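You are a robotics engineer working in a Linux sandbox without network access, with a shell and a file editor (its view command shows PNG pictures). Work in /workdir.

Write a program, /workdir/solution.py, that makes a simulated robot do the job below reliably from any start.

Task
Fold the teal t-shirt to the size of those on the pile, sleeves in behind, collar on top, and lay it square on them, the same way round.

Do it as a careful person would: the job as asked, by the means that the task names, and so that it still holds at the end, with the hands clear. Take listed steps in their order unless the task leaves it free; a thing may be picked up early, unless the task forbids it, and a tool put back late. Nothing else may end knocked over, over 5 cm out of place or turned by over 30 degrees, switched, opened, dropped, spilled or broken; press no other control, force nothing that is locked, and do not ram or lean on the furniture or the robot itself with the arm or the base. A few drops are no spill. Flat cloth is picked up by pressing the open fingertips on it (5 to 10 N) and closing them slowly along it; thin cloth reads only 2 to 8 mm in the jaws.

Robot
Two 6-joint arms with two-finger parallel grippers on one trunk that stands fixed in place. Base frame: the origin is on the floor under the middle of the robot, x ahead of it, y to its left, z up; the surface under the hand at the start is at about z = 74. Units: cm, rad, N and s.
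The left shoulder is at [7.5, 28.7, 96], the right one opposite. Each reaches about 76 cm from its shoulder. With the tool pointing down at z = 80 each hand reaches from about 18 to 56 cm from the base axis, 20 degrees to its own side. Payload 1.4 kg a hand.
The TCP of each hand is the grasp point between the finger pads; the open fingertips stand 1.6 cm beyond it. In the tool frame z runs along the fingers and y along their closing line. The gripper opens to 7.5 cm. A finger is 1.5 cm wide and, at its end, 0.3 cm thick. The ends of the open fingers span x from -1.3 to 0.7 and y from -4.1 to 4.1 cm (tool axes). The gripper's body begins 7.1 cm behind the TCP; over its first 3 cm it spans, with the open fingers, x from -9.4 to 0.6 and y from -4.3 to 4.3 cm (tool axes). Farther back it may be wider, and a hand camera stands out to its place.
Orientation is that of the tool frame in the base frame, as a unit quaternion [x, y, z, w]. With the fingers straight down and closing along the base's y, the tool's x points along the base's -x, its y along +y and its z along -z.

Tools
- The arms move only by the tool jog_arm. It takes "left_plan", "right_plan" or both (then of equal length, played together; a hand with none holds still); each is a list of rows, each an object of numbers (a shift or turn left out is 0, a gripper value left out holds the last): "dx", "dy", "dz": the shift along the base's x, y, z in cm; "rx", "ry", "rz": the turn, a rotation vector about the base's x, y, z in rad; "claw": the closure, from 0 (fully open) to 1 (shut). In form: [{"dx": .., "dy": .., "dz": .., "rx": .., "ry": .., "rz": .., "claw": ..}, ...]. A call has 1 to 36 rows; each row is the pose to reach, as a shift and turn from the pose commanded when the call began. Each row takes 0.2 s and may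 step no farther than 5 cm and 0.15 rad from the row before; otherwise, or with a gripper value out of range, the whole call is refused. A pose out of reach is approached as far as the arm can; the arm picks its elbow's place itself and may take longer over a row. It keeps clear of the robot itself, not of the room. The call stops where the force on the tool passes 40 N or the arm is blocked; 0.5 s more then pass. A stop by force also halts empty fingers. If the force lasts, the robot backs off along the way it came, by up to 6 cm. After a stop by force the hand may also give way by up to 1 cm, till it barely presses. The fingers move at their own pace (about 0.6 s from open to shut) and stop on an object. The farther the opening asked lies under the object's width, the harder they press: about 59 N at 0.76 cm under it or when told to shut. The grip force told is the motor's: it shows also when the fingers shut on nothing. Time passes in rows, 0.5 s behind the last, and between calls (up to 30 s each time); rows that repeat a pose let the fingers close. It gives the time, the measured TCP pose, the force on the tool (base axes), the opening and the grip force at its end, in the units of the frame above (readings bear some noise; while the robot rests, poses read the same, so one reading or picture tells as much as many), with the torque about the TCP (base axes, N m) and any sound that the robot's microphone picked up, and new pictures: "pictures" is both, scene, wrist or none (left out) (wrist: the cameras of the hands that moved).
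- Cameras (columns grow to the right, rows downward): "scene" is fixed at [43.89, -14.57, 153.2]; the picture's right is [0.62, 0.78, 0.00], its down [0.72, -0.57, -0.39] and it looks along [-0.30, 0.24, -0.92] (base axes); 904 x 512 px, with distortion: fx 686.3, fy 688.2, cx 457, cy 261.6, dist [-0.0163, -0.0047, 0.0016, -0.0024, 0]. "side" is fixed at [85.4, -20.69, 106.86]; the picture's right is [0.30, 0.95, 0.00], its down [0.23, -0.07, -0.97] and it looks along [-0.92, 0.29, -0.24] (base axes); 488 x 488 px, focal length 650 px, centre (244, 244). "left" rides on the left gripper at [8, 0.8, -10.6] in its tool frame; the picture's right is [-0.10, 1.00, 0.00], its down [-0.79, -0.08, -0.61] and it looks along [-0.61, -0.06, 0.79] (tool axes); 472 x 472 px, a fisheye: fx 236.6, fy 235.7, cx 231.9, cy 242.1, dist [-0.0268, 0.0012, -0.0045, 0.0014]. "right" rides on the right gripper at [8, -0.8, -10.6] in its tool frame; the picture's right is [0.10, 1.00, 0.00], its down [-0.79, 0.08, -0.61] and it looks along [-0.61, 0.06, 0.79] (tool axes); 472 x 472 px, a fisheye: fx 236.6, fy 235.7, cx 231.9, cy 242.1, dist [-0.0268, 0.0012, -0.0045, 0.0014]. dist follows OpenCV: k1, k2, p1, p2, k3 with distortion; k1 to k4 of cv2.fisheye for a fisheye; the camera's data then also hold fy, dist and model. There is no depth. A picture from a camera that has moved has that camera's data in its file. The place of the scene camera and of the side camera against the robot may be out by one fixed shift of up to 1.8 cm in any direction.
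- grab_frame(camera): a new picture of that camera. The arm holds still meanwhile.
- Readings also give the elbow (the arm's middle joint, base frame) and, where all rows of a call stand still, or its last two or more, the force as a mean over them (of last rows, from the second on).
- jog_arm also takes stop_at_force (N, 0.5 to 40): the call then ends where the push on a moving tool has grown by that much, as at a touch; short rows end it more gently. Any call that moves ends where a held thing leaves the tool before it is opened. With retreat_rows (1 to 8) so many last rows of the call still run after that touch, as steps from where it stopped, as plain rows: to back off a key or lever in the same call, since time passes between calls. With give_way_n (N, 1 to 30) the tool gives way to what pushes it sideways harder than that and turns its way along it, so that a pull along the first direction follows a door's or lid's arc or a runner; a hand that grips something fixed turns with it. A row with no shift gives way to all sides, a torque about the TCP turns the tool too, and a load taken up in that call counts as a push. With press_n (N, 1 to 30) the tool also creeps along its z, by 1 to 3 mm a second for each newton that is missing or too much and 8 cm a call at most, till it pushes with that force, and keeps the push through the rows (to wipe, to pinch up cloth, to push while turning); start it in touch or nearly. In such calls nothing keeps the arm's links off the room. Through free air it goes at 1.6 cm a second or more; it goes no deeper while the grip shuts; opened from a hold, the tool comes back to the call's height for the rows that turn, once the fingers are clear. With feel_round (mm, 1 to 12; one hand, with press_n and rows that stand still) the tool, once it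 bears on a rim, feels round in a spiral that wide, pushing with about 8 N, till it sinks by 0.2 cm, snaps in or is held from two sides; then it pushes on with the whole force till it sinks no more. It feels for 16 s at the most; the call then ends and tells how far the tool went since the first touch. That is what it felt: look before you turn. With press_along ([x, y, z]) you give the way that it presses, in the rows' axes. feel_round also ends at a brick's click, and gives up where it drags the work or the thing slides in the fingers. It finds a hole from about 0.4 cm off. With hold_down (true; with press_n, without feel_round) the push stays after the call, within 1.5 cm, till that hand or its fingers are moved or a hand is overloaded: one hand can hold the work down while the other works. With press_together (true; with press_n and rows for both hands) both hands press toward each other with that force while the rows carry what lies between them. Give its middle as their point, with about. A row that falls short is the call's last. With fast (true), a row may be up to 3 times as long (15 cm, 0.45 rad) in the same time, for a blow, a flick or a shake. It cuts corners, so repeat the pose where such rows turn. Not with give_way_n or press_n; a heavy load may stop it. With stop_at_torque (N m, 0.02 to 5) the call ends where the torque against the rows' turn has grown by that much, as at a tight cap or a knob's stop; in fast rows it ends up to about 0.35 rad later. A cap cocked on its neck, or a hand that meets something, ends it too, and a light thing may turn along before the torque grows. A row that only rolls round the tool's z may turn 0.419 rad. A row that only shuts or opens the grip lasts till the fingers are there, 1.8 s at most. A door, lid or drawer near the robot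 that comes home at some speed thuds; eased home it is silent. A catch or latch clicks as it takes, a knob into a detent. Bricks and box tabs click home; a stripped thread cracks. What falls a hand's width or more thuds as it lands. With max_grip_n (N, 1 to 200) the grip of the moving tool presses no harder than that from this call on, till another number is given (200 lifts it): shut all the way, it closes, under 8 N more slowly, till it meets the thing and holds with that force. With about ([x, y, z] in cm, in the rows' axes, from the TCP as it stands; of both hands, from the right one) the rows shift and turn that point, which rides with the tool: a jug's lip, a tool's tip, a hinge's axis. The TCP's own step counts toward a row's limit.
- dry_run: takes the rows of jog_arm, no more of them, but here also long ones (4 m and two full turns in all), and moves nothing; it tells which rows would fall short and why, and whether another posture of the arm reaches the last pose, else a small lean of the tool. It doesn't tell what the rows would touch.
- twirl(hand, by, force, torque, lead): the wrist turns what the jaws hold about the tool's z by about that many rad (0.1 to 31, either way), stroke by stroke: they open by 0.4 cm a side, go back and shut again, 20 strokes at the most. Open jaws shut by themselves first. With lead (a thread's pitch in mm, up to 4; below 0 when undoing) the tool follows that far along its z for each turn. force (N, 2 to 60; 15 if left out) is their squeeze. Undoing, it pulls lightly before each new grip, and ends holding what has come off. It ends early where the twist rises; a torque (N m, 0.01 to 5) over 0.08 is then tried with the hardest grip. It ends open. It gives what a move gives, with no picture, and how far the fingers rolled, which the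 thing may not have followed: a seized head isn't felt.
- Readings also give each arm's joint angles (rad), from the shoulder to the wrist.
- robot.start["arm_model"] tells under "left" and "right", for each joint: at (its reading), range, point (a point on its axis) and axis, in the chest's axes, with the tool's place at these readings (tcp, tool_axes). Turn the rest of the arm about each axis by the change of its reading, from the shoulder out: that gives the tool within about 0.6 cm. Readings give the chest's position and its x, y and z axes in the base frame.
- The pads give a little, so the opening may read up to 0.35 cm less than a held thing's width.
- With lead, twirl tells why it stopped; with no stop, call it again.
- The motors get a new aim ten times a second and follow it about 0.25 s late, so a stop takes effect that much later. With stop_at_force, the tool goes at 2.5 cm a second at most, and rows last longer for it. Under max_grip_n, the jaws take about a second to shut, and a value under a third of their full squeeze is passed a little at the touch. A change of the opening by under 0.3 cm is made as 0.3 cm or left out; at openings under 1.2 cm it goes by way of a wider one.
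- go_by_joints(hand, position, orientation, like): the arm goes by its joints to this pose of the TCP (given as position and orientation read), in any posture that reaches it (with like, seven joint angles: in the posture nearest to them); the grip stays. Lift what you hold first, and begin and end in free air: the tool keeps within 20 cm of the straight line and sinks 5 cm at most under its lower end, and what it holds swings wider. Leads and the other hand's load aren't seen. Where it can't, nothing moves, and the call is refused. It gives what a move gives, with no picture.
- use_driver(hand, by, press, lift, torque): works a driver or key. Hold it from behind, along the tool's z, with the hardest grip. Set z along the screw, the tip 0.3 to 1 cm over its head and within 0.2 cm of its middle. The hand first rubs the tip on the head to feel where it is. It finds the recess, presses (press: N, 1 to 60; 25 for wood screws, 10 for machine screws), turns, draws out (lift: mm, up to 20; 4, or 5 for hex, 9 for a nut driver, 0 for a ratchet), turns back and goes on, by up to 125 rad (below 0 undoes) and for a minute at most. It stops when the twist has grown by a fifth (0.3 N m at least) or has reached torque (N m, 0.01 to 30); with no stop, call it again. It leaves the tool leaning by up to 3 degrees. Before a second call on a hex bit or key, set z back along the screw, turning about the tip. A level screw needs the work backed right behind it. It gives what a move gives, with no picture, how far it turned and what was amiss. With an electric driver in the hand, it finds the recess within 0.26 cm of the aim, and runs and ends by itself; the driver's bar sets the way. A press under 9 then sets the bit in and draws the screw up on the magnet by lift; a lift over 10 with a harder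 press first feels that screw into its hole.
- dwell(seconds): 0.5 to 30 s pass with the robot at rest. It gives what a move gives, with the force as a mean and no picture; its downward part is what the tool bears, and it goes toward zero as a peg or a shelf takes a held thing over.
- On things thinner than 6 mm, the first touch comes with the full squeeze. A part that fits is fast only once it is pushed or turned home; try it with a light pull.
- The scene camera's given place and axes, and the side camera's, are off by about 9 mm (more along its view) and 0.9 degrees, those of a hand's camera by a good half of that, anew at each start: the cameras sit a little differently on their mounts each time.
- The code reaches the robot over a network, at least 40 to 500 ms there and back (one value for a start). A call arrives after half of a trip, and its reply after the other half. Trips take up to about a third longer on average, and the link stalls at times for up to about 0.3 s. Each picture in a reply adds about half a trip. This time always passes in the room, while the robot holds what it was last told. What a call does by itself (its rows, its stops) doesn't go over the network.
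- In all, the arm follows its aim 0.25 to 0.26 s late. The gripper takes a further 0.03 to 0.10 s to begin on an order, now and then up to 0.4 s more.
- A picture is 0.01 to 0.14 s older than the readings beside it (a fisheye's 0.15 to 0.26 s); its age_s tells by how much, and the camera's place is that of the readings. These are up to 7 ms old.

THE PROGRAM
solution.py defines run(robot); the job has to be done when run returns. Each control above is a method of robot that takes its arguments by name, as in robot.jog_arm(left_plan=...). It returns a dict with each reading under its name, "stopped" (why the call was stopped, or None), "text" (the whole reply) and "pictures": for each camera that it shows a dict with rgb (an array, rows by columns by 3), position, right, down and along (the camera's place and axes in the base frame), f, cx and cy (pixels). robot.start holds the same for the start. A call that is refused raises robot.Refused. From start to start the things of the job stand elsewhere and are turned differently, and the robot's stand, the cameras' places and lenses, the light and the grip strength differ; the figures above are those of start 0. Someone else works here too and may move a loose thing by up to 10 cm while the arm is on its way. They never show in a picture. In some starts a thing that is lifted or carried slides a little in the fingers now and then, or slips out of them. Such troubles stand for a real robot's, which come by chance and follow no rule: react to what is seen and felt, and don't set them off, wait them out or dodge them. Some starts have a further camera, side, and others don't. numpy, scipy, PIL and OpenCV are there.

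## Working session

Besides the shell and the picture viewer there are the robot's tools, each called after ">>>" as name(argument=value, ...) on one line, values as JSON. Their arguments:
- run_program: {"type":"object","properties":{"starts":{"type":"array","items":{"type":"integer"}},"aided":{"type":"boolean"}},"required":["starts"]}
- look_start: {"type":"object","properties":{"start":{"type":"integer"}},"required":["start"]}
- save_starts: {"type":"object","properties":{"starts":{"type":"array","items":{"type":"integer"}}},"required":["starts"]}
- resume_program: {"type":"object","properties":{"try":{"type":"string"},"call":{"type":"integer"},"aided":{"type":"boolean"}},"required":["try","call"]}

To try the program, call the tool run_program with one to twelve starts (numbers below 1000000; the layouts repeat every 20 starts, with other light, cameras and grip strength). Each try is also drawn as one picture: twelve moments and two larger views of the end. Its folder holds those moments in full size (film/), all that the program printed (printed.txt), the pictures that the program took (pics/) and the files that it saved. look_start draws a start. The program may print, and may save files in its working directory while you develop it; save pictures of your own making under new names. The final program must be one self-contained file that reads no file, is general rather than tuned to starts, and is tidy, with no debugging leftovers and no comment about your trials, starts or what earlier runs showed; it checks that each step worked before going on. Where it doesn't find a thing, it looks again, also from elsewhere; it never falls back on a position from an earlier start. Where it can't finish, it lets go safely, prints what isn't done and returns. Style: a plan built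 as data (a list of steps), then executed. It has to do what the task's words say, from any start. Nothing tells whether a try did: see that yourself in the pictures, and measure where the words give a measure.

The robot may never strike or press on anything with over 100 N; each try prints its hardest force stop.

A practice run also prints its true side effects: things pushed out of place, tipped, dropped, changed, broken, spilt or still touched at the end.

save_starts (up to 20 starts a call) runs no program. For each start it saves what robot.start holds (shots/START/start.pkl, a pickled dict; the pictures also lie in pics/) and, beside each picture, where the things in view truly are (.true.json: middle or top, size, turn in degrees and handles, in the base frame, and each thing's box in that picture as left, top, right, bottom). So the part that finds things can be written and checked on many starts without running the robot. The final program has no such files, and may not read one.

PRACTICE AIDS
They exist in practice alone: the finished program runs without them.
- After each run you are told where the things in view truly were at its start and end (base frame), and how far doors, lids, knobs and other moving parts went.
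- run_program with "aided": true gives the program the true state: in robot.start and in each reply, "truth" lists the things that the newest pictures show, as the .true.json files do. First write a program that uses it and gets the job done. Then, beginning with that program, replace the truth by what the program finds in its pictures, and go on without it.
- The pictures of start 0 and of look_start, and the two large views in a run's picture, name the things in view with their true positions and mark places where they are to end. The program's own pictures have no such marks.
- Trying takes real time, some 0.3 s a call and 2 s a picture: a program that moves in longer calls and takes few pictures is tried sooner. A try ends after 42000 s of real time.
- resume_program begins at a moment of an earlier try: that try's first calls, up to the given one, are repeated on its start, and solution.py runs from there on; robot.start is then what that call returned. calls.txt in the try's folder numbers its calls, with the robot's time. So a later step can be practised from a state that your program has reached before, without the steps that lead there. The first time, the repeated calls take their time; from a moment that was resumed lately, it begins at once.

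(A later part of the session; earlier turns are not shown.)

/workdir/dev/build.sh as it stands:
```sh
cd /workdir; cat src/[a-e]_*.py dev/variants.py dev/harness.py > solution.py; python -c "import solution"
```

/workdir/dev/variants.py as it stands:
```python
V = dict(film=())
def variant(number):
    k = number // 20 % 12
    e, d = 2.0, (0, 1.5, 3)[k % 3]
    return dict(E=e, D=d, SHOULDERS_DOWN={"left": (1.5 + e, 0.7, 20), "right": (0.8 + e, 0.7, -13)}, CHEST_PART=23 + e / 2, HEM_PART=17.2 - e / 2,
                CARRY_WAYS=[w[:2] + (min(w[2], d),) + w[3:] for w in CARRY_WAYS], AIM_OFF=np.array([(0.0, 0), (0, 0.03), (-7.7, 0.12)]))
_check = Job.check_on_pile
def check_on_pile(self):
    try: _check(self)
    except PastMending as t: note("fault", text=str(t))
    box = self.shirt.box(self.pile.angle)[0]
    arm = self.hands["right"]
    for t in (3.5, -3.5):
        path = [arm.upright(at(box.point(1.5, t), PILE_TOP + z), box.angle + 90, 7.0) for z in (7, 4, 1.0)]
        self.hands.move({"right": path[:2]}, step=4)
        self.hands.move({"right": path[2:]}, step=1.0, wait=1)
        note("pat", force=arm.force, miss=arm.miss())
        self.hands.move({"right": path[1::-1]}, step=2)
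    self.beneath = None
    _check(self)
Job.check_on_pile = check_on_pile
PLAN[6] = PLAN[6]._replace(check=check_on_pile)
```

```bash
cd /workdir; sed -n 1,330p src/e_job.py
```

```text
# ------------------------------------------------------------------ the job

UP = np.array([0, 0, 1.0])
SIDES = {"left": -1, "right": 1}    # on which side of the shirt each hand holds it
PILE_TOP = TABLE + 4.2
PRESS = 7.0                         # N on the fingertips while they pinch
NOTHING = 0.07                      # fingers shut farther than this hold no cloth
TOLERANCE = 2.5                     # of the folded shirt's size and edges against the pile's
BULGE = np.array([-0.8, 0.6])       # how much longer and wider than it is the soft, folded shirt looks

LEFT_PARKED = Goal(np.array([33.0, 36, 93]), pointing(-30, 5), OPEN)
NEAR_VIEW = Goal(np.array([28.0, -8, 101]), pointing(0, 10), OPEN)
FAR_VIEWS = [Goal(np.array([30.0, -3, 101]), pointing(5, 22), OPEN),
             Goal(np.array([36.0, -7, 99]), pointing(22, 22), OPEN),
             Goal(np.array([36.0, -14, 99]), pointing(0, 22), OPEN)]
SHIRT_VIEWS = FAR_VIEWS + [NEAR_VIEW]
FOLDED_VIEWS = [Goal(np.array([32.0, -1, 99]), pointing(5, 13), OPEN), NEAR_VIEW] + FAR_VIEWS
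PILE_VIEWS = [Goal(np.array([34.0, -37, 99]), pointing(0, 15), OPEN),
              Goal(np.array([38.0, -30, 100]), pointing(-10, 22), OPEN),
              Goal(np.array([30.0, -44, 100]), pointing(0, 14), OPEN),
              Goal(np.array([30.0, -22, 100]), pointing(0, 14), OPEN)]

# Coming down on the cloth: height, share of the press.
DESCENT = [(2.5, 0), (1.5, 0), (0.8, 0), (0.3, 0), (-0.1, 0), (-0.1, 0.33), (-0.1, 0.67), (-0.1, 1)]
# Letting go, so that the held end falls over forward: how far on, height.
BRUSH = [(0.5, 0), (1.2, 0), (2.0, 0.2), (3.5, 0.8), (2.5, 9)]

# Taking the shirt up by its near shoulder: yaw, lean, how far in from the edge. The first way is the best,
# the others keep the hand farther from the robot's body.
LIFTING_WAYS = [(2, 0, 2.3), (-13, -10, 2.3), (-13, -10, 3.8)]
# Laying the shirt out, for the near hem corner and the near shoulder: ahead of the near edge's place, height, lean.
LAYING = {"left": [(18.8, 24, 25), (26.8, 39.5, 50), (26.8, 39.5, 50), (24.8, 31, 40), (6.8, 16.5, 10),
                   (-3.6, 5.4, 0), (-0.45, 3.9, 0), (1.7, 1.8, 0)],
          "right": [(21.1, 23, 25), (29.1, 38.5, 50), (29.1, 38.5, 50), (27.1, 28, 40), (9.1, 11.5, 10),
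                    (3.1, 3, 0), (2.4, 2, 0), (2.1, 1.6, 0)]}
HEM_FOLD, SLEEVE_FOLD = 19.1, 18.7      # how far from the near edge the hem and the sleeve are folded over

# Bringing the shoulders over: short of their place, height, share of the turning over, share of the last pose.
OVER = [(24, 17, 0.35, 0), (16.2, 17, 0.57, 0), (7.5, 10, 0.8, 0.2), (2.9, 5, 0.92, 0.8), (0, 2.8, 1, 1)]
# The last pose of each hand: beyond the hem, away from the robot, more lean.
SHOULDERS_DOWN = {"left": (1.5, 0.7, 20), "right": (0.8, 0.7, -13)}
CHEST_PART, HEM_PART = 23.0, 17.2       # how long the two layers of the halved shirt then usually are
# Ways to do it, the best first: how far out the hands swing; yaw and lean of each hand as it pinches.
HALVING_WAYS = [(outward, *hands) for outward in (0, 2, 4) for hands in (((-70, 20), (72, 24)), ((-85, 28), (80, 20)))]

# Pushing the pile: height of the fingertips; ways to try: their lean, how far beside it they come down.
PUSH_HEIGHT, PUSH_WAYS = 0.9, [(4, 3.0), (15, 3.0), (4, 2.0)]

# Pinching the halved shirt, so that the outer finger scoops up the hidden hem: in from the hem's end, in from
# its side, at most in from the chest's side, how much the opening exceeds twice that, roll of the hand.
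HOLD = {"left": (1.7, 2.5, 3.3, 1.8, 0), "right": (1.9, 2.25, 4.4, 0.8, 5)}
GATHERED, TENSION = 0.8, 2.5            # cm that a pinch takes from the shirt's width; N that keep it taut
# How the hands point as they lay it down: heading and least lean of the left; share of its lean that the
# right keeps while the shirt hangs. The first leaves the shirt smoothest, the last leaves the arms most room.
POINTINGS = [(-82, 29, 0.4), (-70, 34, 0.3), (-58, 38, 0.25)]
RIGHT_LEAN = (34.5, 36.2), (22, 34)     # at these x; leaning more, the hand meets the body with its camera
# Ways to carry it, the best first: how much farther in the left hand pinches; how much sooner the shirt is let
# down; how far beyond their place the hands go; how they point there; yaw and lean of each hand as it pinches.
CARRY_WAYS = [(*way, *aims, *hands) for way in ((0, 0, 3), (0, 0, 0), (0, 2.5, 0), (1.2, 0, 0)) for aims in POINTINGS
              for hands in (((-160, 28), (-15, 24)), ((-160, 18), (-15, 24)), ((-170, 20), (-10, 28)),
                            ((-145, 20), (-25, 28)))]
# The hanging shirt swings as it lands. To make up for that, the hands aim off its place: ahead, to the right
# and turned to the left; each by a fixed part, and a part for every degree that the pile points to the left.
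AIM_OFF = np.array([(0.5, 0), (0, 0.03), (-7.7, 0.12)])
DRAWN, NEAREST_HUNG = 4, 19.5           # how far it is drawn over the pile; least x where it hangs clear of the body
# Letting it down: share of the way still to go, share of the way beyond, height as a share of what hangs, how far
# it still hangs. The hands go too far and come back down, so that the loose collar end does not roll under.
LANDING = [(0.95, 0, 0.95, 1), (0.6, 0, 0.8, 1), (0.27, 0.3, 0.68, 0.6), (0.06, 0.8, 0.57, 0.3),
           (0, 1, 0.42, 0.15), (0, 0.5, 0.25, 0.05), (0.05, 0, 0.17, 0)]
# Letting go on the pile: forward, outward, height.
SLIP_OUT = [(0.6, 2.2, 0.65), (0.9, 3.2, 0.95), (1.2, 4.2, 1.75), (1.2, 4.5, 10)]


def require(condition, fault, kind=Trouble):
    if not condition:
        raise kind(fault)


def above(frame):
    """A station from which to look down on a folded shirt."""
    return Goal(at(np.clip(frame.origin - [5, 0], [28, -46], [40, -10]), 100), pointing(0, 14), OPEN)


def glide(start, end, part):
    """A frame on the arc from one frame to the other."""
    turn, chord = end.angle - start.angle, end.origin - start.origin
    way = np.linalg.norm(chord) * toward(bearing(chord) + (part - 1) * turn / 2)
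    return Frame(start.origin + part * way, start.angle + part * turn)


def arch(start, end, rise):
    """Goals from one place over to the other, as high as the cloth in the hand allows."""
    return [between(start, end, part).moved(UP * rise * (1 - abs(2 * part - 1) ** 1.5))
            for part in np.linspace(0, 1, 9)[1:]]


def brushed(path, way, opening=3.5):
    """The path, and then goals that open the fingers and brush the held end over, along the way."""
    return path + [path[-1].moved(at(far * way, high), opening=opening) for far, high in BRUSH]


def crossed(arm, tip, yaw, turned=0.0, more=0.0):
    """A goal for a hand that holds one of two corners side by side: the hands lean past each other.

    The more the corners have turned from lying along x to lying along y, the less that is needed.
    """
    out = (tip - arm.points[0])[:2]
    if arm.name == "left":
        least = more + np.interp(np.linalg.norm(out), [30, 58], [30, 48 - 10 * turned])
        return arm.leaning(tip, yaw, least, 70, min(bearing(out), -65 - 1.1 * more))
    return arm.leaning(tip, yaw, more + 28 * (1 - turned), 60, 78 + turned * (bearing(out) - 78))


class Job:
    """What is known of the scene, and the steps of the work with their checks."""

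    def __init__(self, robot):
        self.hands = Hands(robot)
        for name in HANDS:
            if name in robot.start["pictures"]:
                self.hands[name].view(robot.start["pictures"][name])
        self.room = -np.inf, np.inf     # from which x to which x the table is clear
        self.seen = None                # the last map: its colours, and what of it was in sight
        self.shirt = None               # the shirt's outline
        self.pile = self.size = None    # a frame from the pile's middle toward its collar; its length and width
        self.hem = None                 # a frame from the middle of the hem, before it was covered; its width
        self.home = None                # that frame before the pile was slid
        self.beneath = None             # that frame in the shirt's, once the shirt hides the pile

    # -------------------------------------------------------------- looking

    def survey(self, what, find, height, stations):
        """Look from one station after another till the whole thing is in sight."""
        colours, seen = np.zeros(MAP_XY.shape[:2] + (3,), np.uint8), np.zeros(MAP_XY.shape[:2], bool)
        found = None
        for station in stations:
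            self.hands.move({"left": [LEFT_PARKED], "right": [station]}, step=4.5, wait=1)
            for name in HANDS:
                self.hands[name].take_stock()
            new, sight = self.hands.view("right").from_above(height)
            kept = seen & (bool(found) | ~sight)
            colours, seen = np.where(kept[..., None], colours, new), kept | sight
            found = find(colours, seen)
            if found and found.hidden < 0.01:
                break
        require(found and found.hidden < 0.1, f"the {what} is not in sight")
        self.seen = colours, seen
        return found

    def look_at_shirt(self, height, stations):
        self.shirt = self.survey("shirt", partial(find_shirt, farthest=self.room[1]), height, stations)

    def look_at_pile(self):
        stations = ([above(self.pile)] if self.pile else []) + PILE_VIEWS
        if self.beneath:
            self.look_at_shirt(PILE_TOP + 1.3, stations)
            box = self.shirt.box(self.pile.angle)[0]
            self.pile = Frame(box.point(*self.beneath.origin), box.angle + self.beneath.angle)
        else:
            outline = self.survey("pile", find_pile, PILE_TOP - 1.2, stations)
            box, *size = outline.box(bearing(outline.centre - print_on(outline, self.seen[0])))
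            self.pile, self.size = Frame(box.point(0.6, -0.15), box.angle - 1.3), np.array(size) + [1.2, 0.8]
        note("pile", pile=self.pile, size=self.size)

    def shirt_frame(self):
        """A frame along the shirt's folded near edge, from the collar toward the hem, and the outline in it."""
        s, t = Frame(self.shirt.centre, 90).local(self.shirt.points).T
        edge = fit_line(self.shirt.points[(s > s.min() + 7) & (s < s.max() - 4) & (t < 0)], 90)
        frame = Frame(edge.point(edge.local(self.shirt.points)[:, 0].min(), 0), edge.angle)
        return frame, frame.local(self.shirt.points)

    def collar_end(self):
        """A frame from the foot of the halved shirt's print, and places across it where the chest ends too soon."""
        box = self.shirt.box(90)[0]
        frame = Frame(box.point(box.local(self.shirt.print)[:, 0].min(), 0), box.angle)
        s, t = frame.local(self.shirt.points).T
        places = np.linspace(-7, 7, 8)
        ends = np.array([s[np.abs(t - place) < 0.8].max(initial=0) for place in places])
        note("collar", ends=ends)
        return frame, places[ends < 13.6]

    # -------------------------------------------------------------- handling

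    def first_possible(self, plan, choices, pinching=True):
        """The first choice whose paths the arms can follow, and these paths."""
        for choice in choices:
            try:
                paths = plan(*choice)
            except OutOfReach:
                note("unreachable", choice=choice)
                continue
            if self.hands.can_do({name: [path[0].moved(6 * UP), path[0]._replace(force=-PRESS * UP)] * pinching + path
                                  for name, path in paths.items()}):
                note("chosen", choice=choice)
                return choice, paths
        raise OutOfReach("the arms cannot get there together")

    def aim_at(self, grips, height):
        """Look at these places on the shirt from close above. Gives the shift that puts each hand right."""
        self.hands.move({name: [goal.moved(6 * UP)] for name, goal in grips.items()}, step=4.5, wait=1)
        shifts = {}
        for name, goal in grips.items():
            slip, doubt = slip_of(self.hands.view(name), self.shirt, goal.tip, height)
            note("slip", name=name, slip=slip, doubt=doubt, goal=goal)
            require(doubt < 0.55 and np.linalg.norm(slip[:2]) < 3.5, "the shirt is not where it was seen")
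            shifts[name] = at(-slip, 0)
        return shifts

    def pinch(self, grips):
        """Come down from close above till the open fingertips press on the cloth, and shut them."""
        self.hands.move({name: [goal.moved(z * UP, force=-part * PRESS * UP) for z, part in DESCENT]
                         for name, goal in grips.items()}, step=2.0)
        for _ in range(4):
            light = [name for name in grips if self.hands[name].force[2] < PRESS]
            if light:
                self.hands.move({name: [self.hands[name].goal.moved(-0.4 * UP)] for name in light})
        self.hands.move({name: [self.hands[name].goal._replace(opening=0.0)] for name in grips}, wait=4)
        note("held", widths={name: self.hands[name].opening for name in grips})
        require(all(self.hands[name].opening > NOTHING for name in grips), "the fingers shut on nothing")

    def let_go(self, paths):
        """Open the fingers, and only then follow the paths.

        The hands first stop pulling against each other: if one let go sooner, the other would drag the cloth.
        """
        goals = {name: self.hands[name].goal for name in paths}
        if len(goals) > 1:
            line = at(unit((goals["left"].tip - goals["right"].tip)[:2]), 0)
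            gaps = [self.hands[name].miss() @ line for name in HANDS]
            ease = max(gaps[1] - gaps[0], 0) / 2
            goals = {name: goal.moved(SIDES[name] * ease * line, force=0 * UP) for name, goal in goals.items()}
        self.hands.move({name: [goal, goal, goal._replace(opening=paths[name][0].opening)]
                         for name, goal in goals.items()}, wait=1)
        self.hands.move(paths, step=3)

    def handle(self, paths, height, legs, steer=None):
        """Pinch the cloth at the first goal of each path, follow it in legs of (goals, cm a row), and let go.

        Before the last leg, `steer` may give a shift for the rest of the way.
        If the cloth slips or a hand is stopped, what is still held is laid down: where it was, or,
        in the last leg, where it was to go.
        """
        shifts = self.aim_at({name: path[0] for name, path in paths.items()}, height)
        paths = {name: [goal.moved(shifts[name]) for goal in path] for name, path in paths.items()}
        self.pinch({name: path[0] for name, path in paths.items()})
        done = 1
        for number, (count, step) in enumerate(legs, 1):
            if steer and number == len(legs):
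                shift = steer()
                paths = {name: [goal.moved(shift) for goal in path] for name, path in paths.items()}
            try:
                self.hands.move({name: path[done:done + count] for name, path in paths.items()}, step)
            except Trouble:
                self.hands.move({name: path[done + count - 1:] if number == len(legs) else
                                 path[done - 1:0:-1] + [path[0].moved(2 * UP, opening=0.0)]
                                 for name, path in paths.items()})
                raise
            done += count
        self.let_go({name: path[done:] for name, path in paths.items()})

    def clear_hands(self):
        """Open the hands where they are, and lift them."""
        goals = {name: self.hands[name].goal for name in HANDS}
        goals = {name: goal._replace(opening=max(goal.opening, 3.5), force=0 * UP) for name, goal in goals.items()}
        with suppress(Trouble):
            self.hands.move({name: [goal, goal, goal.moved(UP * max(TABLE + 15 - goal.tip[2], 0))]
                             for name, goal in goals.items()})

    def push(self, end, lean, room):
        """The path on which the flat of the right hand's fingers pushes the pile's side, till its frame is there."""
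        arm, start, turn = self.hands["right"], self.pile, end.angle - self.pile.angle
        along, across = Frame(start.origin, start.angle + turn / 2).local(end.origin)
        side, half = -np.sign(across), self.size[1] / 2
        s = np.clip(side * (half * along / across + 90 * np.radians(turn) / abs(across)), -6.2, 6.2)

        def goal(part, gap, z):
            frame = glide(start, end, part)
            tip, out = at(frame.point(s, side * (half + 0.6 + gap)), TABLE + z), frame.angle - 90 * side
            for forward in np.radians(np.arange(0, 41, 2)):
                tool = turn_matrix(forward * at(frame.axes()[1], 0)) @ pointing(out, lean, out + 180)
                opening = 0.8 / max(np.sin(forward), 0.8 / OPEN)    # both fingers have to stay low
                with suppress(OutOfReach):
                    return arm.reachable(Goal(tip + UP * np.sin(forward) * opening / 2, tool, opening))
            raise OutOfReach("the right hand cannot reach the pile's side")

        stages = [(0, 3 * room - 6, 10), (0, room, 1.9), (0, room / 2, 1.4)]
        stages += [(part, 0, PUSH_HEIGHT) for part in np.linspace(0, 1, 2 + int(abs(across) / 3))]
        stages += [(1, room - 0.5, 1.8), (1, room, 11)]
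        return {"right": [goal(*stage) for stage in stages]}

    def slide_pile(self, misfit):
        """Push the pile sideways along arcs, as long as that makes the misfit of its frame much less."""
        self.look_at_pile()
        for _ in range(4):
            origin, angle = self.pile
            ends = [(abs(far) + 0.2 * abs(turn) + 0.3 * abs(drift),
                     Frame(origin + far * toward(angle + turn / 2 + 90 + drift), angle + turn))
                    for far in range(-28, 29) for drift in range(-10, 11, 5) for turn in range(-60, 61, 4)
                    if abs(far) > 1 and abs(9.5 * np.tan(np.radians(drift)) + 90 * np.radians(turn) / abs(far)) < 9]
            ends = [end for _, end in sorted(ends, key=lambda end: end[0] + 8 * misfit(end[1]))]
            due = misfit(self.pile) - 1.5
            note("handy", now=self.pile, bad=misfit(self.pile), end=ends[0], then=misfit(ends[0]))
            if misfit(ends[0]) > due:
                return
            choices = [(end, *way) for end in ends[::8] if misfit(end) <= due for way in PUSH_WAYS]
            (end, *_), paths = self.first_possible(self.push, choices, pinching=False)
            self.home = self.home or self.pile
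            note("push", start=self.pile, end=end, openings=[goal.opening for goal in paths["right"]])
            self.hands.move({"right": paths["right"][:2]}, step=4)
            self.hands.move({"right": paths["right"][2:]}, step=1.5)
            self.pile = end
            self.look_at_pile()

    # -------------------------------------------------------------- the steps and their checks

    def find_things(self):
        self.look_at_pile()
        self.look_at_shirt(TABLE + 1, SHIRT_VIEWS)
        self.room = free_depth(*self.seen, self.shirt)
        self.hands.view("left")

    def check_found(self):
        require(self.pile and self.shirt, "the shirt or the pile is not in sight")

    def lay_out(self):
        """Lift the shirt by its near shoulder and hem corner; lay it flat, with the near side folded in."""
        start, end = max(self.shirt.hull_sides(), key=lambda side: np.linalg.norm(side[1] - side[0]))
        on_fold = np.abs(Frame(start, bearing(end - start)).local(self.shirt.points)[:, 1]) < 0.8
        fold = fit_line(self.shirt.points[on_fold], 90)
        local = fold.local(self.shirt.points)
```

```bash
cd /workdir; sed -n 330,620p src/e_job.py; cat dev/harness.py
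```

```text
        local = fold.local(self.shirt.points)
        first, last = local[:, 0].min(), local[:, 0].max()
        hem = corner(local[local[:, 0] > last - 8], 1, 1)
        require(last - first > 36 and hem[1] < 21, "the shirt's near hem corner does not show")
        left, right = self.hands["left"], self.hands["right"]

        def plan(yaw, lean, inside):
            spots = [at(fold.point(*spot), TABLE + 0.2) for spot in (hem - [2.3, 0.6], (first + 1.3, inside))]
            return {"left": [left.upright(spots[0], fold.angle - 185, 4.5)],
                    "right": [right.upright(spots[1], fold.angle + yaw, 5.0, lean)]}

        self.hands.move({"right": [right.goal._replace(opening=5.0)]}, wait=2)      # a dry run goes by the opening
        _, paths = self.first_possible(plan, LIFTING_WAYS)
        near = np.clip(min(28, self.room[1] - 35), max(26.7, self.room[0] + 3.7), 32)
        pile_side = max(self.pile.point(s * self.size[0] / 2, -self.size[1] / 2)[1] for s in (-1, 1))
        shoulder = np.clip(pile_side + 5.5, -14, -10.5)
        note("place", near=near, shoulder=shoulder, room=self.room)
        for name, y, way in (("left", shoulder + 38.3, toward(0)), ("right", shoulder, 0.7 * toward(180))):
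            grip = paths[name][0]
            paths[name] = brushed([grip, grip.moved(7 * UP, opening=0.0)] + [
                Goal(np.array([near + x, y, TABLE + z]), pointing(90 * SIDES[name], lean, 0), 0.0)
                for x, z, lean in LAYING[name]], way)
        self.handle(paths, TABLE + 1, [(4, 4.5), (5, 3.5)])

    def check_laid_out(self):
        self.look_at_shirt(TABLE + 0.5, SHIRT_VIEWS)
        s, t = self.shirt_frame()[1].T
        note("laid", length=s.max(), width=t[s > 26].max(initial=0), sleeve=t[s < 24].max(), area=self.shirt.area)
        require(38 < s.max() < 48 and 22 < t[s > 26].max() < 32 and self.shirt.area > 950, "the shirt is not flat")

    def fold_far_side(self):
        """Fold in the far hem corner and the far sleeve, or the one of them that is still out."""
        frame, local = self.shirt_frame()
        hem = corner(local[local[:, 0] > local[:, 0].max() - 12], 1, 1) - [2.0, 0.6]
        cuff = corner(local[local[:, 0] < 24], -0.2, 1) + [1.0, -1.0]
        cuff[1] -= np.clip(frame.point(*cuff)[0] + 2.4 - self.room[1], 0, 6)    # not over what else lies there
        collar = corner(local[(local[:, 1] > 11) & (local[:, 1] < 19)], -1, 0)[1]
        note("flat", frame=frame, hem=hem, cuff=cuff, collar=collar)
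        paths = {}
        for name, (s, t), fold, yaw, last in (("left", hem, HEM_FOLD, -180, -180),
                                              ("right", cuff, SLEEVE_FOLD + 0.6 * (collar - 14.3), -18, 0)):
            span = max(t - 1.5 - fold, 3.5)
            if t > self.size[1] + 1.5:
                grip = self.hands[name].upright(at(frame.point(s, t), TABLE + 0.2), frame.angle + yaw, 4.5)
                end = Goal(at(frame.point(s, t - 2 * span - 0.2), TABLE + 2.2),
                           pointing(frame.angle + last, 25, frame.angle - 90), 0.0)
                paths[name] = brushed([grip] + arch(grip, end, 0.8 * span), toward(frame.angle + 90))
        require(paths, "there is no corner to fold the far side by")
        self.handle(paths, TABLE + 0.5, [(8, 3)])

    def check_strip(self):
        self.look_at_shirt(TABLE + 0.8, FOLDED_VIEWS)
        s, t = self.shirt_frame()[1].T
        note("strip", length=s.max(), widths=[t[np.abs(s - place) < 2].max(initial=0) for place in (7, 15, 23, 31, 39)])
        require(38 < s.max() < 48, "the shirt is rucked up")
        require(t.max() < self.size[1] + 3, "the far side sticks out")

    def fold_in_half(self):
        """Take both shoulders, draw the shirt to the middle of the table and fold the chest over onto the hem."""
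        frame, local = self.shirt_frame()
        s, t = local.T
        require(s.max() > 38, "the shirt does not lie at its full length")
        spots = {name: corner(local[s < 8], -0.6, side) + [0.6, -0.8 * side] for name, side in SIDES.items()}
        first = np.mean([spot[0] for spot in spots.values()])
        hem = np.median(s[(s > s.max() - 4) & (t > 2) & (t < 16)])
        drag = np.clip(frame.point(hem, 9)[1] - 8, 8, 22)
        land = hem - drag - first
        width = np.percentile(t[s > hem - 5], 90)
        self.hem = Frame(frame.point(hem - drag, width / 2), frame.angle), width
        note("half", width=width, frame=frame, spots=spots, hem=hem, drag=drag, land=land)
        stages = [(first - 0.5, 5, 0, 0), (first - drag + 6, 15, 0, 0)]
        stages += [(land - short, z, over, last) for short, z, over, last in OVER]

        def plan(outward, *hands):
            paths = {}
            for name, (yaw, lean) in zip(HANDS, hands):
                arm, (s, t), yaw = self.hands[name], spots[name], yaw + frame.angle - 90
                path = [arm.upright(at(frame.point(s, t), TABLE + 0.3), yaw, 3.6, lean)]
                for along, z, over, last in stages:
                    beyond, away, more = SHOULDERS_DOWN[name]
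                    place = frame.point(along + (1 - 2 * over) * (s - first) + over * beyond,
                                        t + (1 - last) * (outward + 0.5) + last * away)
                    path.append(crossed(arm, at(place, TABLE + z), yaw, more=last * more))
                paths[name] = brushed(path, toward(frame.angle), 3.0)
            return paths

        _, paths = self.first_possible(plan, HALVING_WAYS)
        self.handle(paths, TABLE + 0.8, [(2, 3), (3, 3), (2, 3)], self.follow_hem)

    def follow_hem(self):
        """Look how far the hem has drifted while it was drawn along. Gives the shoulders' shift for that."""
        hem, width = self.hem
        shirt = find_shirt(*self.hands.view("left").from_above(TABLE + 0.5), self.room[1])
        s, t = hem.local(shirt.edge if shirt else np.zeros((0, 2))).T
        drifts = t[(s > -6.5) & (s < -2.5) & (np.abs(t + width / 2) < 3.5)] + width / 2
        drift = np.array([np.clip(s.max() + 0.9, -1.2, 1.2), np.median(drifts)] if len(drifts) > 7 else [0, 0])
        self.hem = Frame(hem.point(*drift), hem.angle), width
        note("drift", drift=drift, count=len(drifts), end=s.max(initial=-99), hem=self.hem[0])
        return at(0.7 * drift @ hem.axes(), 0)

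    def check_halved(self):
        self.look_at_shirt(TABLE + 1.5, FOLDED_VIEWS)
        _, length, width = self.shirt.box(90)
        note("halved", length=length, width=width)
        require(17 < length < 28 and width < 26 and len(self.shirt.print) > 40, "the chest does not lie on the hem")

    def smooth_collar(self):
        """Where the collar has stayed folded back, stroke it forward."""
        frame, short = self.collar_end()
        if len(short) > 1:
            t = np.clip(short.mean(), -3.5, 3.5)
            path = [self.hands["right"].upright(at(frame.point(s, t), TABLE + z), frame.angle - 10, 7.0, 35)
                    for s, z in ((0, 11), (0.5, 4.5), (2, 3), (9, 3), (15, 2.7), (18, 3), (18.5, 12))]
            for leg in (path[:3], path[3:4], path[4:]):
                self.hands.move({"right": leg}, step=2.5)
            self.check_halved()

    def check_collar(self):
        require(len(self.collar_end()[1]) <= 1, "the collar is folded back")

    def unhandiness(self, pile):
        """By how many cm a pile with this frame lies too far, too near or too close to the shirt to lay it there."""
        length, width = self.size
        nearest = min(pile.point(s * length / 2, t * width / 2)[0] for s in (-1, 1) for t in (-1, 1))
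        front, back = (np.linalg.norm(pile.point(s, 2 - width / 2) - self.hands["left"].points[0, :2])
                       for s in (length / 2 - 2, -length / 2))
        gap = (-pile.local(self.shirt.points[::4])[:, 1]).min() - width / 2
        return np.maximum([front - 64, back - 59, max(26, self.room[0] + 1) - nearest, 2 - gap], 0) @ [1, 0.5, 0.7, 2]

    def bring_pile_near(self):
        """The left hand cannot reach across to most places of the pile: slide the pile toward it."""
        self.slide_pile(self.unhandiness)

    def check_pile_near(self):
        require(self.unhandiness(self.pile) < 9, "the pile is out of the left hand's reach")

    def holds(self, box, length):
        """For each hand, the place in the halved shirt's frame at which to pinch all its layers, and the opening."""
        local, (hem, hem_width), spots, openings = box.local(self.shirt.points), self.hem, {}, {}
        hem_end = HEM_PART - 0.35 * max(length - CHEST_PART, -2) - length / 2   # a longer chest leaves less for the hem
        for name, side in SIDES.items():
            from_end, from_side, most, spare, _ = HOLD[name]
            s = hem_end - from_end
            edge = np.median(local[(np.abs(local[:, 0] - s + 1) < 1.5) & (side * local[:, 1] > 5), 1])
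            beyond_hem = side * hem.local(box.point(s, edge))[1] - hem_width / 2
            inside = np.clip(from_side + beyond_hem, from_side - 0.3, most)
            spots[name], openings[name] = np.array([s, edge - side * inside]), min(2 * inside + spare, OPEN)
        return spots, openings

    def carry_over(self):
        """Pinch all layers below both shoulders, lift the folded shirt and draw it onto the pile."""
        box, length, _ = self.shirt.box(90)
        spots, openings = self.holds(box, length)
        s = np.mean([spot[0] for spot in spots.values()])
        hang, start = s + length / 2, Frame(box.point(s, 0), box.angle)
        onward, aside, twist = AIM_OFF @ [1, self.pile.angle]
        place = Frame(self.pile.point(hang - max(length, 21) / 2 + onward, aside), self.pile.angle + twist)
        note("carry", place=place, hang=hang, openings=openings, box=box, length=length, width=_, spots=spots, pile=self.pile)

        def stages(sooner, beyond):
            """The hands' middle, their height, the share of the turn to the pile's way, how far the shirt hangs."""
            way = min(hang + DRAWN, place.origin[0] - NEAREST_HUNG) - sooner
            lifted, hung = start.point(-0.6 * hang, 0), place.point(-way, 0)
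            return [(start.point(-0.5, 0), TABLE + 6, 0, 0), (start.point(-0.3 * hang, 0), TABLE + 0.75 * hang, 0, 0.3),
                    (lifted, TABLE + hang + 3, 0.1, 0.6),
                    *((lifted + part * (hung - lifted), PILE_TOP + hang + 3.2, turn, 1)
                      for part, turn in ((0.3, 0.45), (0.65, 0.85), (1, 1))),
                    *((place.point(over * beyond - part * way, 0), PILE_TOP + high * hang, 1, hangs)
                      for part, over, high, hangs in LANDING),
                    (place.origin, PILE_TOP + 2.6, 1, 0)]

        def plan(inward, sooner, beyond, heading, least, share, *hands):
            paths, pitch = {}, np.interp(place.origin[0], *RIGHT_LEAN)
            for (name, side), (yaw, lean) in zip(SIDES.items(), hands):
                arm, (ahead, t) = self.hands[name], spots[name] - [s, -inward * (name == "left")]
                grip = arm.upright(at(start.point(ahead, t), TABLE + 0.6), start.angle + yaw, openings[name], lean)
                roll = turn_matrix(np.radians(HOLD[name][-1]) * side * at(start.axes()[0], 0))
                path = [grip._replace(tool=roll @ grip.tool)]
                for middle, z, turn, hangs in stages(sooner, beyond):
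                    frame = Frame(middle, start.angle + turn * (place.angle - start.angle))
                    tip = at(frame.point(ahead * (1 - hangs), t - side * GATHERED), z + ahead * hangs)
                    if turn < 1:
                        goal = crossed(arm, tip, frame.angle + yaw, turn ** 2)
                    elif name == "left":
                        goal = arm.leaning(tip, frame.angle + yaw, least + (38 - least) * hangs, 70,
                                           frame.angle + heading + min(-75 - heading, 0) * hangs)
                    else:
                        goal = arm.leaning(tip, frame.angle + yaw, pitch * (1 - (1 - share) * hangs), 70, frame.angle)
                    path.append(goal._replace(force=at(side * TENSION * frame.axes()[1], 0)))
                paths[name] = path + [goal.moved(at(np.array([on, side * out]) @ place.axes(), z), opening=3.5)
                                      for on, out, z in SLIP_OUT]
            return paths

        _, paths = self.first_possible(plan, CARRY_WAYS)
        self.handle(paths, TABLE + 1.5, [(3, 3), (3, 3), (4, 3), (4, 2)])

    def check_on_pile(self):
        """The shirt hides the pile: keep in mind how the pile lies under it, and measure it against that."""
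        self.look_at_shirt(PILE_TOP + 1.3, [above(self.pile)] + PILE_VIEWS)
        box, length, width = self.shirt.box(self.pile.angle)
        if np.linalg.norm(box.origin - self.pile.origin) > 15:
            self.check_halved()
            self.look_at_pile()
            raise Trouble("the shirt still lies on the table")
        self.beneath = Frame(box.local(self.pile.origin), self.pile.angle - box.angle)
        due = self.size + BULGE
        low, high = np.percentile(self.pile.local(self.shirt.points), [3, 97], axis=0)
        bare = (yellowness(self.seen[0]) > 1) & ~self.shirt.mask & (np.abs(box.local(MAP_XY)) < 20).all(-1)
        note("placed", beneath=self.beneath, overhang=np.array([-low, high]) - due / 2, size=[length, width] - due, fill=self.shirt.area / length / width, bare=cv2.erode(np.uint8(bare), np.ones((17, 17))).sum())
        for holds, fault in ((np.abs([-low, high] - due / 2).max() < TOLERANCE, "its edges are off the pile's"),
                             (np.abs([length, width] - due).max() < TOLERANCE, "it has not the pile's size"),
                             (self.shirt.area > 0.9 * length * width, "it is not square"),
                             (not cv2.erode(np.uint8(bare), np.ones((21, 21))).any(), "it does not cover the pile"),
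                             (len(self.shirt.print) > 40, "its chest is not on top")):
            require(holds, fault, PastMending)

    def displacement(self, pile):
        """By how many cm a pile with this frame is out of its place, 10 degrees counting as 1."""
        return np.linalg.norm(pile.origin - self.home.origin) + abs(pile.angle - self.home.angle) / 10

    def put_pile_back(self):
        if self.home:
            self.slide_pile(self.displacement)

    def check_pile_back(self):
        self.home and note("back", off=self.pile.local(self.home.origin), turn=self.home.angle - self.pile.angle)
        require(not self.home or np.linalg.norm(self.pile.origin - self.home.origin) < 4.5
                and abs(self.pile.angle - self.home.angle) < 25, "the pile is not back in its place")


# ------------------------------------------------------------------ the plan

class Step(NamedTuple):
    what: str
    do: Callable
    check: Callable
    anyway: bool = False    # done also after an earlier step has failed


PLAN = [
    Step("find the shirt and the pile", Job.find_things, Job.check_found),
    Step("lay the shirt out, its near side folded in", Job.lay_out, Job.check_laid_out),
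    Step("fold the far side in", Job.fold_far_side, Job.check_strip),
    Step("fold the shirt in half", Job.fold_in_half, Job.check_halved),
    Step("smooth the collar", Job.smooth_collar, Job.check_collar),
    Step("slide the pile into reach of both hands", Job.bring_pile_near, Job.check_pile_near),
    Step("lay the shirt square on the pile", Job.carry_over, Job.check_on_pile),
    Step("slide the pile back to its place", Job.put_pile_back, Job.check_pile_back, anyway=True),
]


def fault_in(action, job):
    """Do it. If it goes wrong, free the hands and give the reason."""
    try:
        action(job)
    except (Trouble, ValueError, IndexError, cv2.error) as trouble:
        note("trouble", text=traceback.format_exc()[-700:])
        job.clear_hands()
        return trouble if isinstance(trouble, Trouble) else Trouble("the shirt's outline cannot be made out")
    return None


def attempt(step, job):
    """Do the step till its check passes, three times at most. Gives what is then still amiss, or None."""
    for _ in range(3):
        mishap = fault_in(step.do, job)
        if mishap:
            print(f"While trying to {step.what}: {mishap}.")
        fault = fault_in(step.check, job)
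        if not fault or isinstance(fault, PastMending):
            break
    return fault


def run(robot):
    job, undone = Job(robot), []
    for step in PLAN:
        fault = attempt(step, job) if step.anyway or not undone else "an earlier step failed"
        if fault:
            undone.append(f"Not done: {step.what} ({fault}).")
    print("\n".join(undone) or "The shirt lies folded on the pile.")

# ---- development harness
import os, pickle, time, traceback, sys
LOG = []
def _short(v):
    if isinstance(v, np.ndarray): return np.round(v, 2).tolist()
    if isinstance(v, (float, np.floating)): return round(float(v), 2)
    if isinstance(v, Goal): return _short(v.tip)
    if isinstance(v, dict): return {k: _short(x) for k, x in v.items()}
    if isinstance(v, (tuple, list)): return [_short(x) for x in v]
    return v
def _plain(v):
    if isinstance(v, dict): return {k: _plain(x) for k, x in v.items()}
    if isinstance(v, (tuple, list)): return [_plain(x) for x in v]
    return v
def _stack():
    f, names = sys._getframe(), []
    while f:
        if f.f_code.co_filename == _stack.__code__.co_filename and f.f_code.co_name[0] not in '_<' and f.f_code.co_name not in ('run', 'note', 'call', 'attempt', 'fault_in'): names.append(f.f_code.co_name)
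        f = f.f_back
    return '/'.join(names[::-1])
def note(tag, **data):
    LOG.append(dict(kind='note', tag=tag, where=_stack(), **_plain(data)))
    open('log.txt', 'a').write(f"  # {tag} {_short(data)}\n")
class Recorder:
    def __init__(s, robot): s.r, s.start, s.Refused, s.t0, s.n, s.truth = robot, robot.start, robot.Refused, time.time(), 0, None
    def __getattr__(s, name):
        def call(**kw):
            where = _stack()
            if name == 'jog_arm' and any(w in where for w in V.get('film', ())) and 'survey' not in where and 'pinch' not in where and 'aim_at' not in where: kw = dict(kw, pictures='both')
            rep = getattr(s.r, name)(**kw); s.n += 1; s.truth = rep.get('truth', s.truth)
            LOG.append(dict(kind=name, n=s.n, where=where, args=kw, reply=rep))
            o = f"{s.n} {name} {where} t={rep.get('time_s')} real={time.time()-s.t0:.0f} stop={rep.get('stopped')}"
            if name == 'jog_arm':
                for h in HANDS:
                    if h + '_plan' in kw: o += f" | {h[0]} n={len(kw[h+'_plan'])} p={rep[h+'_position']} F={rep[h+'_wrist_force']} w={rep[h+'_grip_width']} g={rep[h+'_grasp_force']}"
            open('log.txt', 'a').write(o + '\n')
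            return rep
        return call
_move, _view, _run = Hands.move, Arm.view, run
def _move2(self, paths, *a, **k):
    _move(self, paths, *a, **k)
    note('miss', **{h: self[h].truly(self[h].joints)[0] - self[h].goal.tip for h in paths})
def _view2(self, picture, strict=False):
    v = _view(self, picture, strict)
    if v is None: return v
    LOG.append(dict(kind='view', where=_stack(), name=self.name, errors=self.errors.copy(), data={k: x for k, x in v.__dict__.items() if k not in ('edges', 'lengths')}))
    return v
Hands.move, Arm.view = _move2, _view2
def run(robot):
    number = int(os.getcwd().split('start')[-1].split('_')[0])
    V.update(variant(number))
    globals().update({k: v for k, v in V.items() if k.isupper()})
    note('variant', **V)
    try:
        _run(Recorder(robot))
    except Exception:
        print(traceback.format_exc().splitlines()[-1][-150:]); open('log.txt', 'a').write(traceback.format_exc())
    finally:
        pickle.dump(LOG, open('log.pkl', 'wb'))
```

```bash
cd /workdir; sh dev/build.sh; timeout 500 python dev/fake.py 4 10 2>&1 | tail -8
```

```text
Not done: lay the shirt square on the pile (it has not the pile's size).
.0, 0.0]}
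```

>>> run_program(starts=[8647,8667,8687,8705,8725,8745,8763,8791,8816,8836,8843,8871], aided=true)

```text
start 8647: the program ran to its end; ended at 176 s after 92 calls; force stops 0; side effects: none; picture: runs/048_start8647/film.png
truly, at the start (base frame, cm): teal t-shirt middle [30.7, -2.2, 75.2], its own corners (two of the hem, then the upper outer ends) [[36.2, 15.5, 75.1], [32.0, 12.2, 74.2], [44.5, 3.9, 74.9], [33.3, -11.6, 74.6]], the middle of its top edge [34.0, -19.6, 74.2], 47% lying open; folded yellow t-shirt middle [32.5, -40.8, 77.1], turned -71.0 degrees; folded white t-shirt middle [32.3, -40.3, 75.0], turned -74.0 degrees; wooden cruet stand middle [63.6, -34.0, 75.3], turned 90.0 degrees
truly, at the end (base frame, cm): teal t-shirt middle [32.1, -40.1, 79.9], its own corners (two of the hem, then the upper outer ends) [[34.4, -36.2, 79.1], [35.1, -42.8, 79.3], [35.9, -44.9, 79.3], [33.5, -39.3, 79.4]], the middle of its top edge [40.1, -39.9, 78.3], 24% lying open; folded yellow t-shirt middle [32.8, -39.3, 77.1], turned -77.0 degrees; folded white t-shirt middle [32.7, -38.9, 75.0], turned -77.0 degrees; bread basket middle [69.0, 34.0, 76.0], turned 90.0 degrees
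Not done: lay the shirt square on the pile (it is not square).

start 8667: the program ran to its end; ended at 171 s after 86 calls; force stops 0; side effects: none; picture: runs/048_start8667/film.png
truly, at the start (base frame, cm): teal t-shirt middle [30.7, -2.2, 75.2], its own corners (two of the hem, then the upper outer ends) [[36.2, 15.5, 75.1], [32.0, 12.2, 74.2], [44.5, 3.9, 74.9], [33.3, -11.6, 74.6]], the middle of its top edge [34.0, -19.6, 74.2], 47% lying open; folded yellow t-shirt middle [32.5, -40.8, 77.1], turned -71.0 degrees; folded white t-shirt middle [32.3, -40.3, 75.0], turned -74.0 degrees; checked napkin middle [68.9, -0.5, 75.3], its own corners [[83.1, 14.2, 74.0], [57.3, 17.0, 74.0], [58.0, -17.0, 74.0], [74.2, -18.6, 74.0]], 65% lying open
truly, at the end (base frame, cm): teal t-shirt middle [32.0, -40.4, 80.0], its own corners (two of the hem, then the upper outer ends) [[34.7, -35.0, 78.9], [35.8, -42.1, 79.0], [32.6, -45.9, 79.8], [34.8, -40.0, 78.9]], the middle of its top edge [41.6, -39.9, 78.3], 23% lying open; folded yellow t-shirt middle [32.6, -39.9, 77.1], turned -80.0 degrees; folded white t-shirt middle [32.5, -39.4, 75.0], turned -80.0 degrees; bread basket middle [69.0, 34.0, 76.0], turned 90.0 degrees
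Not done: lay the shirt square on the pile (it has not the pile's size).

start 8687: the program ran to its end; ended at 211 s after 99 calls; force stops 0; side effects: none; picture: runs/048_start8687/film.png
truly, at the start (base frame, cm): teal t-shirt middle [30.7, -2.2, 75.2], its own corners (two of the hem, then the upper outer ends) [[36.2, 15.5, 75.1], [32.0, 12.2, 74.2], [44.5, 3.9, 74.9], [33.3, -11.6, 74.6]], the middle of its top edge [34.0, -19.6, 74.2], 47% lying open; folded yellow t-shirt middle [32.5, -40.8, 77.1], turned -71.0 degrees; folded white t-shirt middle [32.3, -40.3, 75.0], turned -74.0 degrees; wooden cruet stand middle [63.6, -34.0, 75.3], turned 90.0 degrees
truly, at the end (base frame, cm): teal t-shirt middle [34.8, -41.1, 79.8], its own corners (two of the hem, then the upper outer ends) [[37.4, -35.7, 79.5], [38.9, -42.0, 79.2], [37.2, -36.8, 79.1], [37.0, -42.1, 80.3]], the middle of its top edge [46.3, -40.6, 78.2], 26% lying open; folded yellow t-shirt middle [34.5, -40.2, 77.1], turned -82.0 degrees; folded white t-shirt middle [34.5, -39.9, 75.0], turned -83.0 degrees; bread basket middle [69.0, 34.0, 76.0], turned 90.0 degrees; wooden cruet stand middle [63.6, -34.0, 75.3], turned 90.0 degrees
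Not done: lay the shirt square on the pile (it has not the pile's size).

start 8705: the program ran to its end; ended at 158 s after 76 calls; force stops 0; side effects: none; picture: runs/048_start8705/film.png
truly, at the start (base frame, cm): teal t-shirt middle [36.2, 10.5, 75.2], its own corners (two of the hem, then the upper outer ends) [[44.6, 27.1, 75.1], [39.9, 24.5, 74.2], [50.9, 14.2, 74.8], [37.2, 0.8, 74.6]], the middle of its top edge [36.6, -7.2, 74.2], 47% lying open; folded yellow t-shirt middle [36.0, -27.9, 77.1], turned -92.0 degrees; folded white t-shirt middle [35.9, -27.8, 75.0], turned -95.0 degrees
truly, at the end (base frame, cm): teal t-shirt middle [34.9, -27.9, 80.0], its own corners (two of the hem, then the upper outer ends) [[38.1, -23.8, 79.9], [37.8, -30.6, 79.2], [38.5, -24.5, 78.3], [38.0, -30.0, 79.9]], the middle of its top edge [41.8, -30.2, 78.4], 23% lying open; folded yellow t-shirt middle [36.0, -27.9, 77.1], turned -92.0 degrees; folded white t-shirt middle [35.9, -27.8, 75.0], turned -95.0 degrees
Not done: lay the shirt square on the pile (it is not square).

start 8725: the program ran to its end; ended at 172 s after 78 calls; force stops 0; side effects: none; picture: runs/048_start8725/film.png
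truly, at the start (base frame, cm): teal t-shirt middle [36.2, 10.5, 75.2], its own corners (two of the hem, then the upper outer ends) [[44.6, 27.1, 75.1], [39.9, 24.5, 74.2], [50.9, 14.2, 74.8], [37.2, 0.8, 74.6]], the middle of its top edge [36.6, -7.2, 74.2], 47% lying open; folded yellow t-shirt middle [36.0, -27.9, 77.1], turned -92.0 degrees; folded white t-shirt middle [35.9, -27.8, 75.0], turned -95.0 degrees
truly, at the end (base frame, cm): teal t-shirt middle [35.9, -26.7, 79.7], its own corners (two of the hem, then the upper outer ends) [[40.8, -22.6, 79.2], [39.4, -27.9, 79.0], [42.0, -23.0, 78.4], [37.6, -28.9, 80.2]], the middle of its top edge [47.0, -28.4, 78.4], 27% lying open; folded yellow t-shirt middle [36.4, -26.8, 77.1], turned -94.0 degrees; folded white t-shirt middle [36.2, -27.2, 75.0], turned -95.0 degrees
The shirt lies folded on the pile.

start 8745: the program ran to its end; ended at 128 s after 69 calls; force stops 0; side effects: none; picture: runs/048_start8745/film.png
truly, at the start (base frame, cm): teal t-shirt middle [36.2, 10.5, 75.2], its own corners (two of the hem, then the upper outer ends) [[44.6, 27.1, 75.1], [39.9, 24.5, 74.2], [50.9, 14.2, 74.8], [37.2, 0.8, 74.6]], the middle of its top edge [36.6, -7.2, 74.2], 47% lying open; folded yellow t-shirt middle [36.0, -27.9, 77.1], turned -92.0 degrees; folded white t-shirt middle [35.9, -27.8, 75.0], turned -95.0 degrees
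truly, at the end (base frame, cm): teal t-shirt middle [36.3, -27.4, 80.0], its own corners (two of the hem, then the upper outer ends) [[39.7, -23.1, 80.0], [40.0, -33.1, 79.0], [38.0, -31.4, 79.6], [37.3, -27.8, 81.2]], the middle of its top edge [46.5, -29.1, 78.3], 25% lying open; folded yellow t-shirt middle [36.0, -27.9, 77.1], turned -92.0 degrees; folded white t-shirt middle [35.9, -27.8, 75.0], turned -95.0 degrees
Not done: lay the shirt square on the pile (its edges are off the pile's).

start 8763: the program ran to its end; ended at 210 s after 91 calls; force stops 0; side effects: none; picture: runs/048_start8763/film.png
truly, at the start (base frame, cm): teal t-shirt middle [42.8, 2.5, 75.2], its own corners (two of the hem, then the upper outer ends) [[45.0, 20.9, 75.1], [41.5, 17.0, 74.2], [55.3, 11.0, 74.8], [47.0, -6.3, 74.6]], the middle of its top edge [49.2, -14.0, 74.2], 46% lying open; folded yellow t-shirt middle [48.0, -37.9, 77.1], turned -122.0 degrees; folded white t-shirt middle [47.8, -37.0, 75.0], turned -124.0 degrees
truly, at the end (base frame, cm): teal t-shirt middle [44.4, -35.5, 79.7], its own corners (two of the hem, then the upper outer ends) [[49.7, -33.3, 79.7], [45.6, -40.4, 79.2], [49.0, -38.7, 78.3], [46.4, -38.1, 79.7]], the middle of its top edge [53.5, -41.8, 78.3], 29% lying open; folded yellow t-shirt middle [46.1, -35.2, 77.1], turned -123.0 degrees; folded white t-shirt middle [46.3, -35.1, 75.0], turned -120.0 degrees; wooden cruet stand middle [73.6, -34.0, 75.3], turned 90.0 degrees
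The shirt lies folded on the pile.

start 8791: the program ran to its end; ended at 190 s after 82 calls; force stops 0; side effects: none; picture: runs/048_start8791/film.png
truly, at the start (base frame, cm): teal t-shirt middle [36.6, -11.9, 75.2], its own corners (two of the hem, then the upper outer ends) [[40.3, 6.3, 75.1], [36.5, 2.6, 74.2], [49.8, -4.5, 74.9], [40.1, -21.0, 74.6]], the middle of its top edge [41.6, -28.9, 74.2], 47% lying open; folded yellow t-shirt middle [50.4, -49.9, 77.1], turned -87.0 degrees; folded white t-shirt middle [50.5, -49.5, 75.0], turned -89.0 degrees
truly, at the end (base frame, cm): teal t-shirt middle [49.9, -49.2, 79.8], its own corners (two of the hem, then the upper outer ends) [[54.5, -44.6, 78.9], [53.3, -54.3, 79.2], [55.1, -47.2, 78.7], [51.4, -49.5, 79.8]], the middle of its top edge [61.6, -48.4, 78.3], 28% lying open; folded yellow t-shirt middle [49.9, -48.6, 77.1], turned -88.0 degrees; folded white t-shirt middle [50.2, -48.1, 75.0], turned -88.0 degrees
The shirt lies folded on the pile.

start 8816: the program ran to its end; ended at 177 s after 86 calls; force stops 0; side effects: none; picture: runs/048_start8816/film.png
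truly, at the start (base frame, cm): teal t-shirt middle [31.4, 3.2, 75.2], its own corners (two of the hem, then the upper outer ends) [[38.2, 20.4, 75.1], [33.8, 17.5, 74.2], [45.7, 8.2, 74.8], [33.2, -6.4, 74.6]], the middle of its top edge [33.4, -14.4, 74.2], 47% lying open; folded yellow t-shirt middle [38.2, -41.2, 77.1], turned -76.0 degrees; folded white t-shirt middle [38.0, -40.3, 75.0], turned -78.0 degrees; wooden cruet stand middle [63.6, -34.0, 75.3], turned 90.0 degrees
truly, at the end (base frame, cm): teal t-shirt middle [39.7, -40.0, 79.9], its own corners (two of the hem, then the upper outer ends) [[43.2, -34.8, 78.9], [43.3, -42.3, 79.4], [43.7, -41.3, 78.8], [40.9, -39.4, 80.5]], the middle of its top edge [50.0, -38.3, 78.3], 25% lying open; folded yellow t-shirt middle [38.8, -39.8, 77.1], turned -79.0 degrees; folded white t-shirt middle [38.8, -39.4, 75.0], turned -80.0 degrees; wooden cruet stand middle [63.6, -34.0, 75.3], turned 90.0 degrees; bread basket middle [69.0, 34.0, 76.0], turned 90.0 degrees
Not done: lay the shirt square on the pile (its edges are off the pile's).

start 8836: the program ran to its end; ended at 162 s after 87 calls; force stops 0; side effects: none; picture: runs/048_start8836/film.png
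truly, at the start (base frame, cm): teal t-shirt middle [31.4, 3.2, 75.2], its own corners (two of the hem, then the upper outer ends) [[38.2, 20.4, 75.1], [33.8, 17.5, 74.2], [45.7, 8.2, 74.8], [33.2, -6.4, 74.6]], the middle of its top edge [33.4, -14.4, 74.2], 47% lying open; folded yellow t-shirt middle [38.2, -41.2, 77.1], turned -76.0 degrees; folded white t-shirt middle [38.0, -40.3, 75.0], turned -78.0 degrees; wooden cruet stand middle [63.6, -34.0, 75.3], turned 90.0 degrees; checked napkin middle [68.9, -0.5, 75.3], its own corners [[83.1, 14.2, 74.0], [57.3, 17.0, 74.0], [58.0, -17.0, 74.0], [74.2, -18.6, 74.0]], 65% lying open
truly, at the end (base frame, cm): teal t-shirt middle [37.6, -41.3, 79.8], its own corners (two of the hem, then the upper outer ends) [[41.5, -35.5, 79.0], [42.1, -42.9, 79.0], [42.1, -46.8, 79.9], [40.5, -41.1, 79.1]], the middle of its top edge [47.3, -38.9, 78.3], 25% lying open; folded yellow t-shirt middle [37.6, -40.4, 77.1], turned -80.0 degrees; folded white t-shirt middle [37.6, -40.0, 75.0], turned -81.0 degrees; bread basket middle [69.0, 34.0, 76.0], turned 90.0 degrees; wooden cruet stand middle [63.6, -34.0, 75.3], turned 90.0 degrees
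Not done: lay the shirt square on the pile (it has not the pile's size).

start 8843: the program ran to its end; ended at 185 s after 80 calls; force stops 0; side effects: none; picture: runs/048_start8843/film.png
truly, at the start (base frame, cm): teal t-shirt middle [42.8, 2.5, 75.2], its own corners (two of the hem, then the upper outer ends) [[45.0, 20.9, 75.1], [41.5, 16.9, 74.2], [55.3, 11.0, 74.8], [47.0, -6.3, 74.6]], the middle of its top edge [49.2, -14.0, 74.2], 46% lying open; folded yellow t-shirt middle [48.0, -37.9, 77.1], turned -122.0 degrees; folded white t-shirt middle [47.8, -37.1, 75.0], turned -124.0 degrees
truly, at the end (base frame, cm): teal t-shirt middle [46.7, -35.8, 79.8], its own corners (two of the hem, then the upper outer ends) [[53.4, -34.9, 79.0], [47.6, -41.5, 79.1], [51.4, -37.2, 78.9], [48.4, -36.1, 79.8]], the middle of its top edge [55.3, -43.2, 78.3], 28% lying open; folded yellow t-shirt middle [47.1, -35.5, 77.1], turned -124.0 degrees; folded white t-shirt middle [48.1, -35.9, 75.0], turned -114.0 degrees; wooden cruet stand middle [73.6, -34.0, 75.3], turned 90.0 degrees
The shirt lies folded on the pile.

start 8871: the program ran to its end; ended at 186 s after 93 calls; force stops 0; side effects: none; picture: runs/048_start8871/film.png
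truly, at the start (base frame, cm): teal t-shirt middle [36.6, -11.9, 75.2], its own corners (two of the hem, then the upper outer ends) [[40.3, 6.3, 75.1], [36.5, 2.6, 74.2], [49.8, -4.5, 74.9], [40.1, -21.0, 74.6]], the middle of its top edge [41.6, -28.9, 74.2], 47% lying open
truly, at the end (base frame, cm): teal t-shirt middle [51.7, -49.9, 79.9], its own corners (two of the hem, then the upper outer ends) [[54.7, -45.0, 79.1], [54.5, -52.8, 79.5], [55.9, -44.4, 78.5], [53.5, -50.8, 80.6]], the middle of its top edge [62.9, -49.6, 78.1], 25% lying open; folded yellow t-shirt middle [51.0, -48.2, 77.1], turned -87.0 degrees; folded white t-shirt middle [51.3, -48.1, 75.0], turned -89.0 degrees
Not done: lay the shirt square on the pile (its edges are off the pile's).
```

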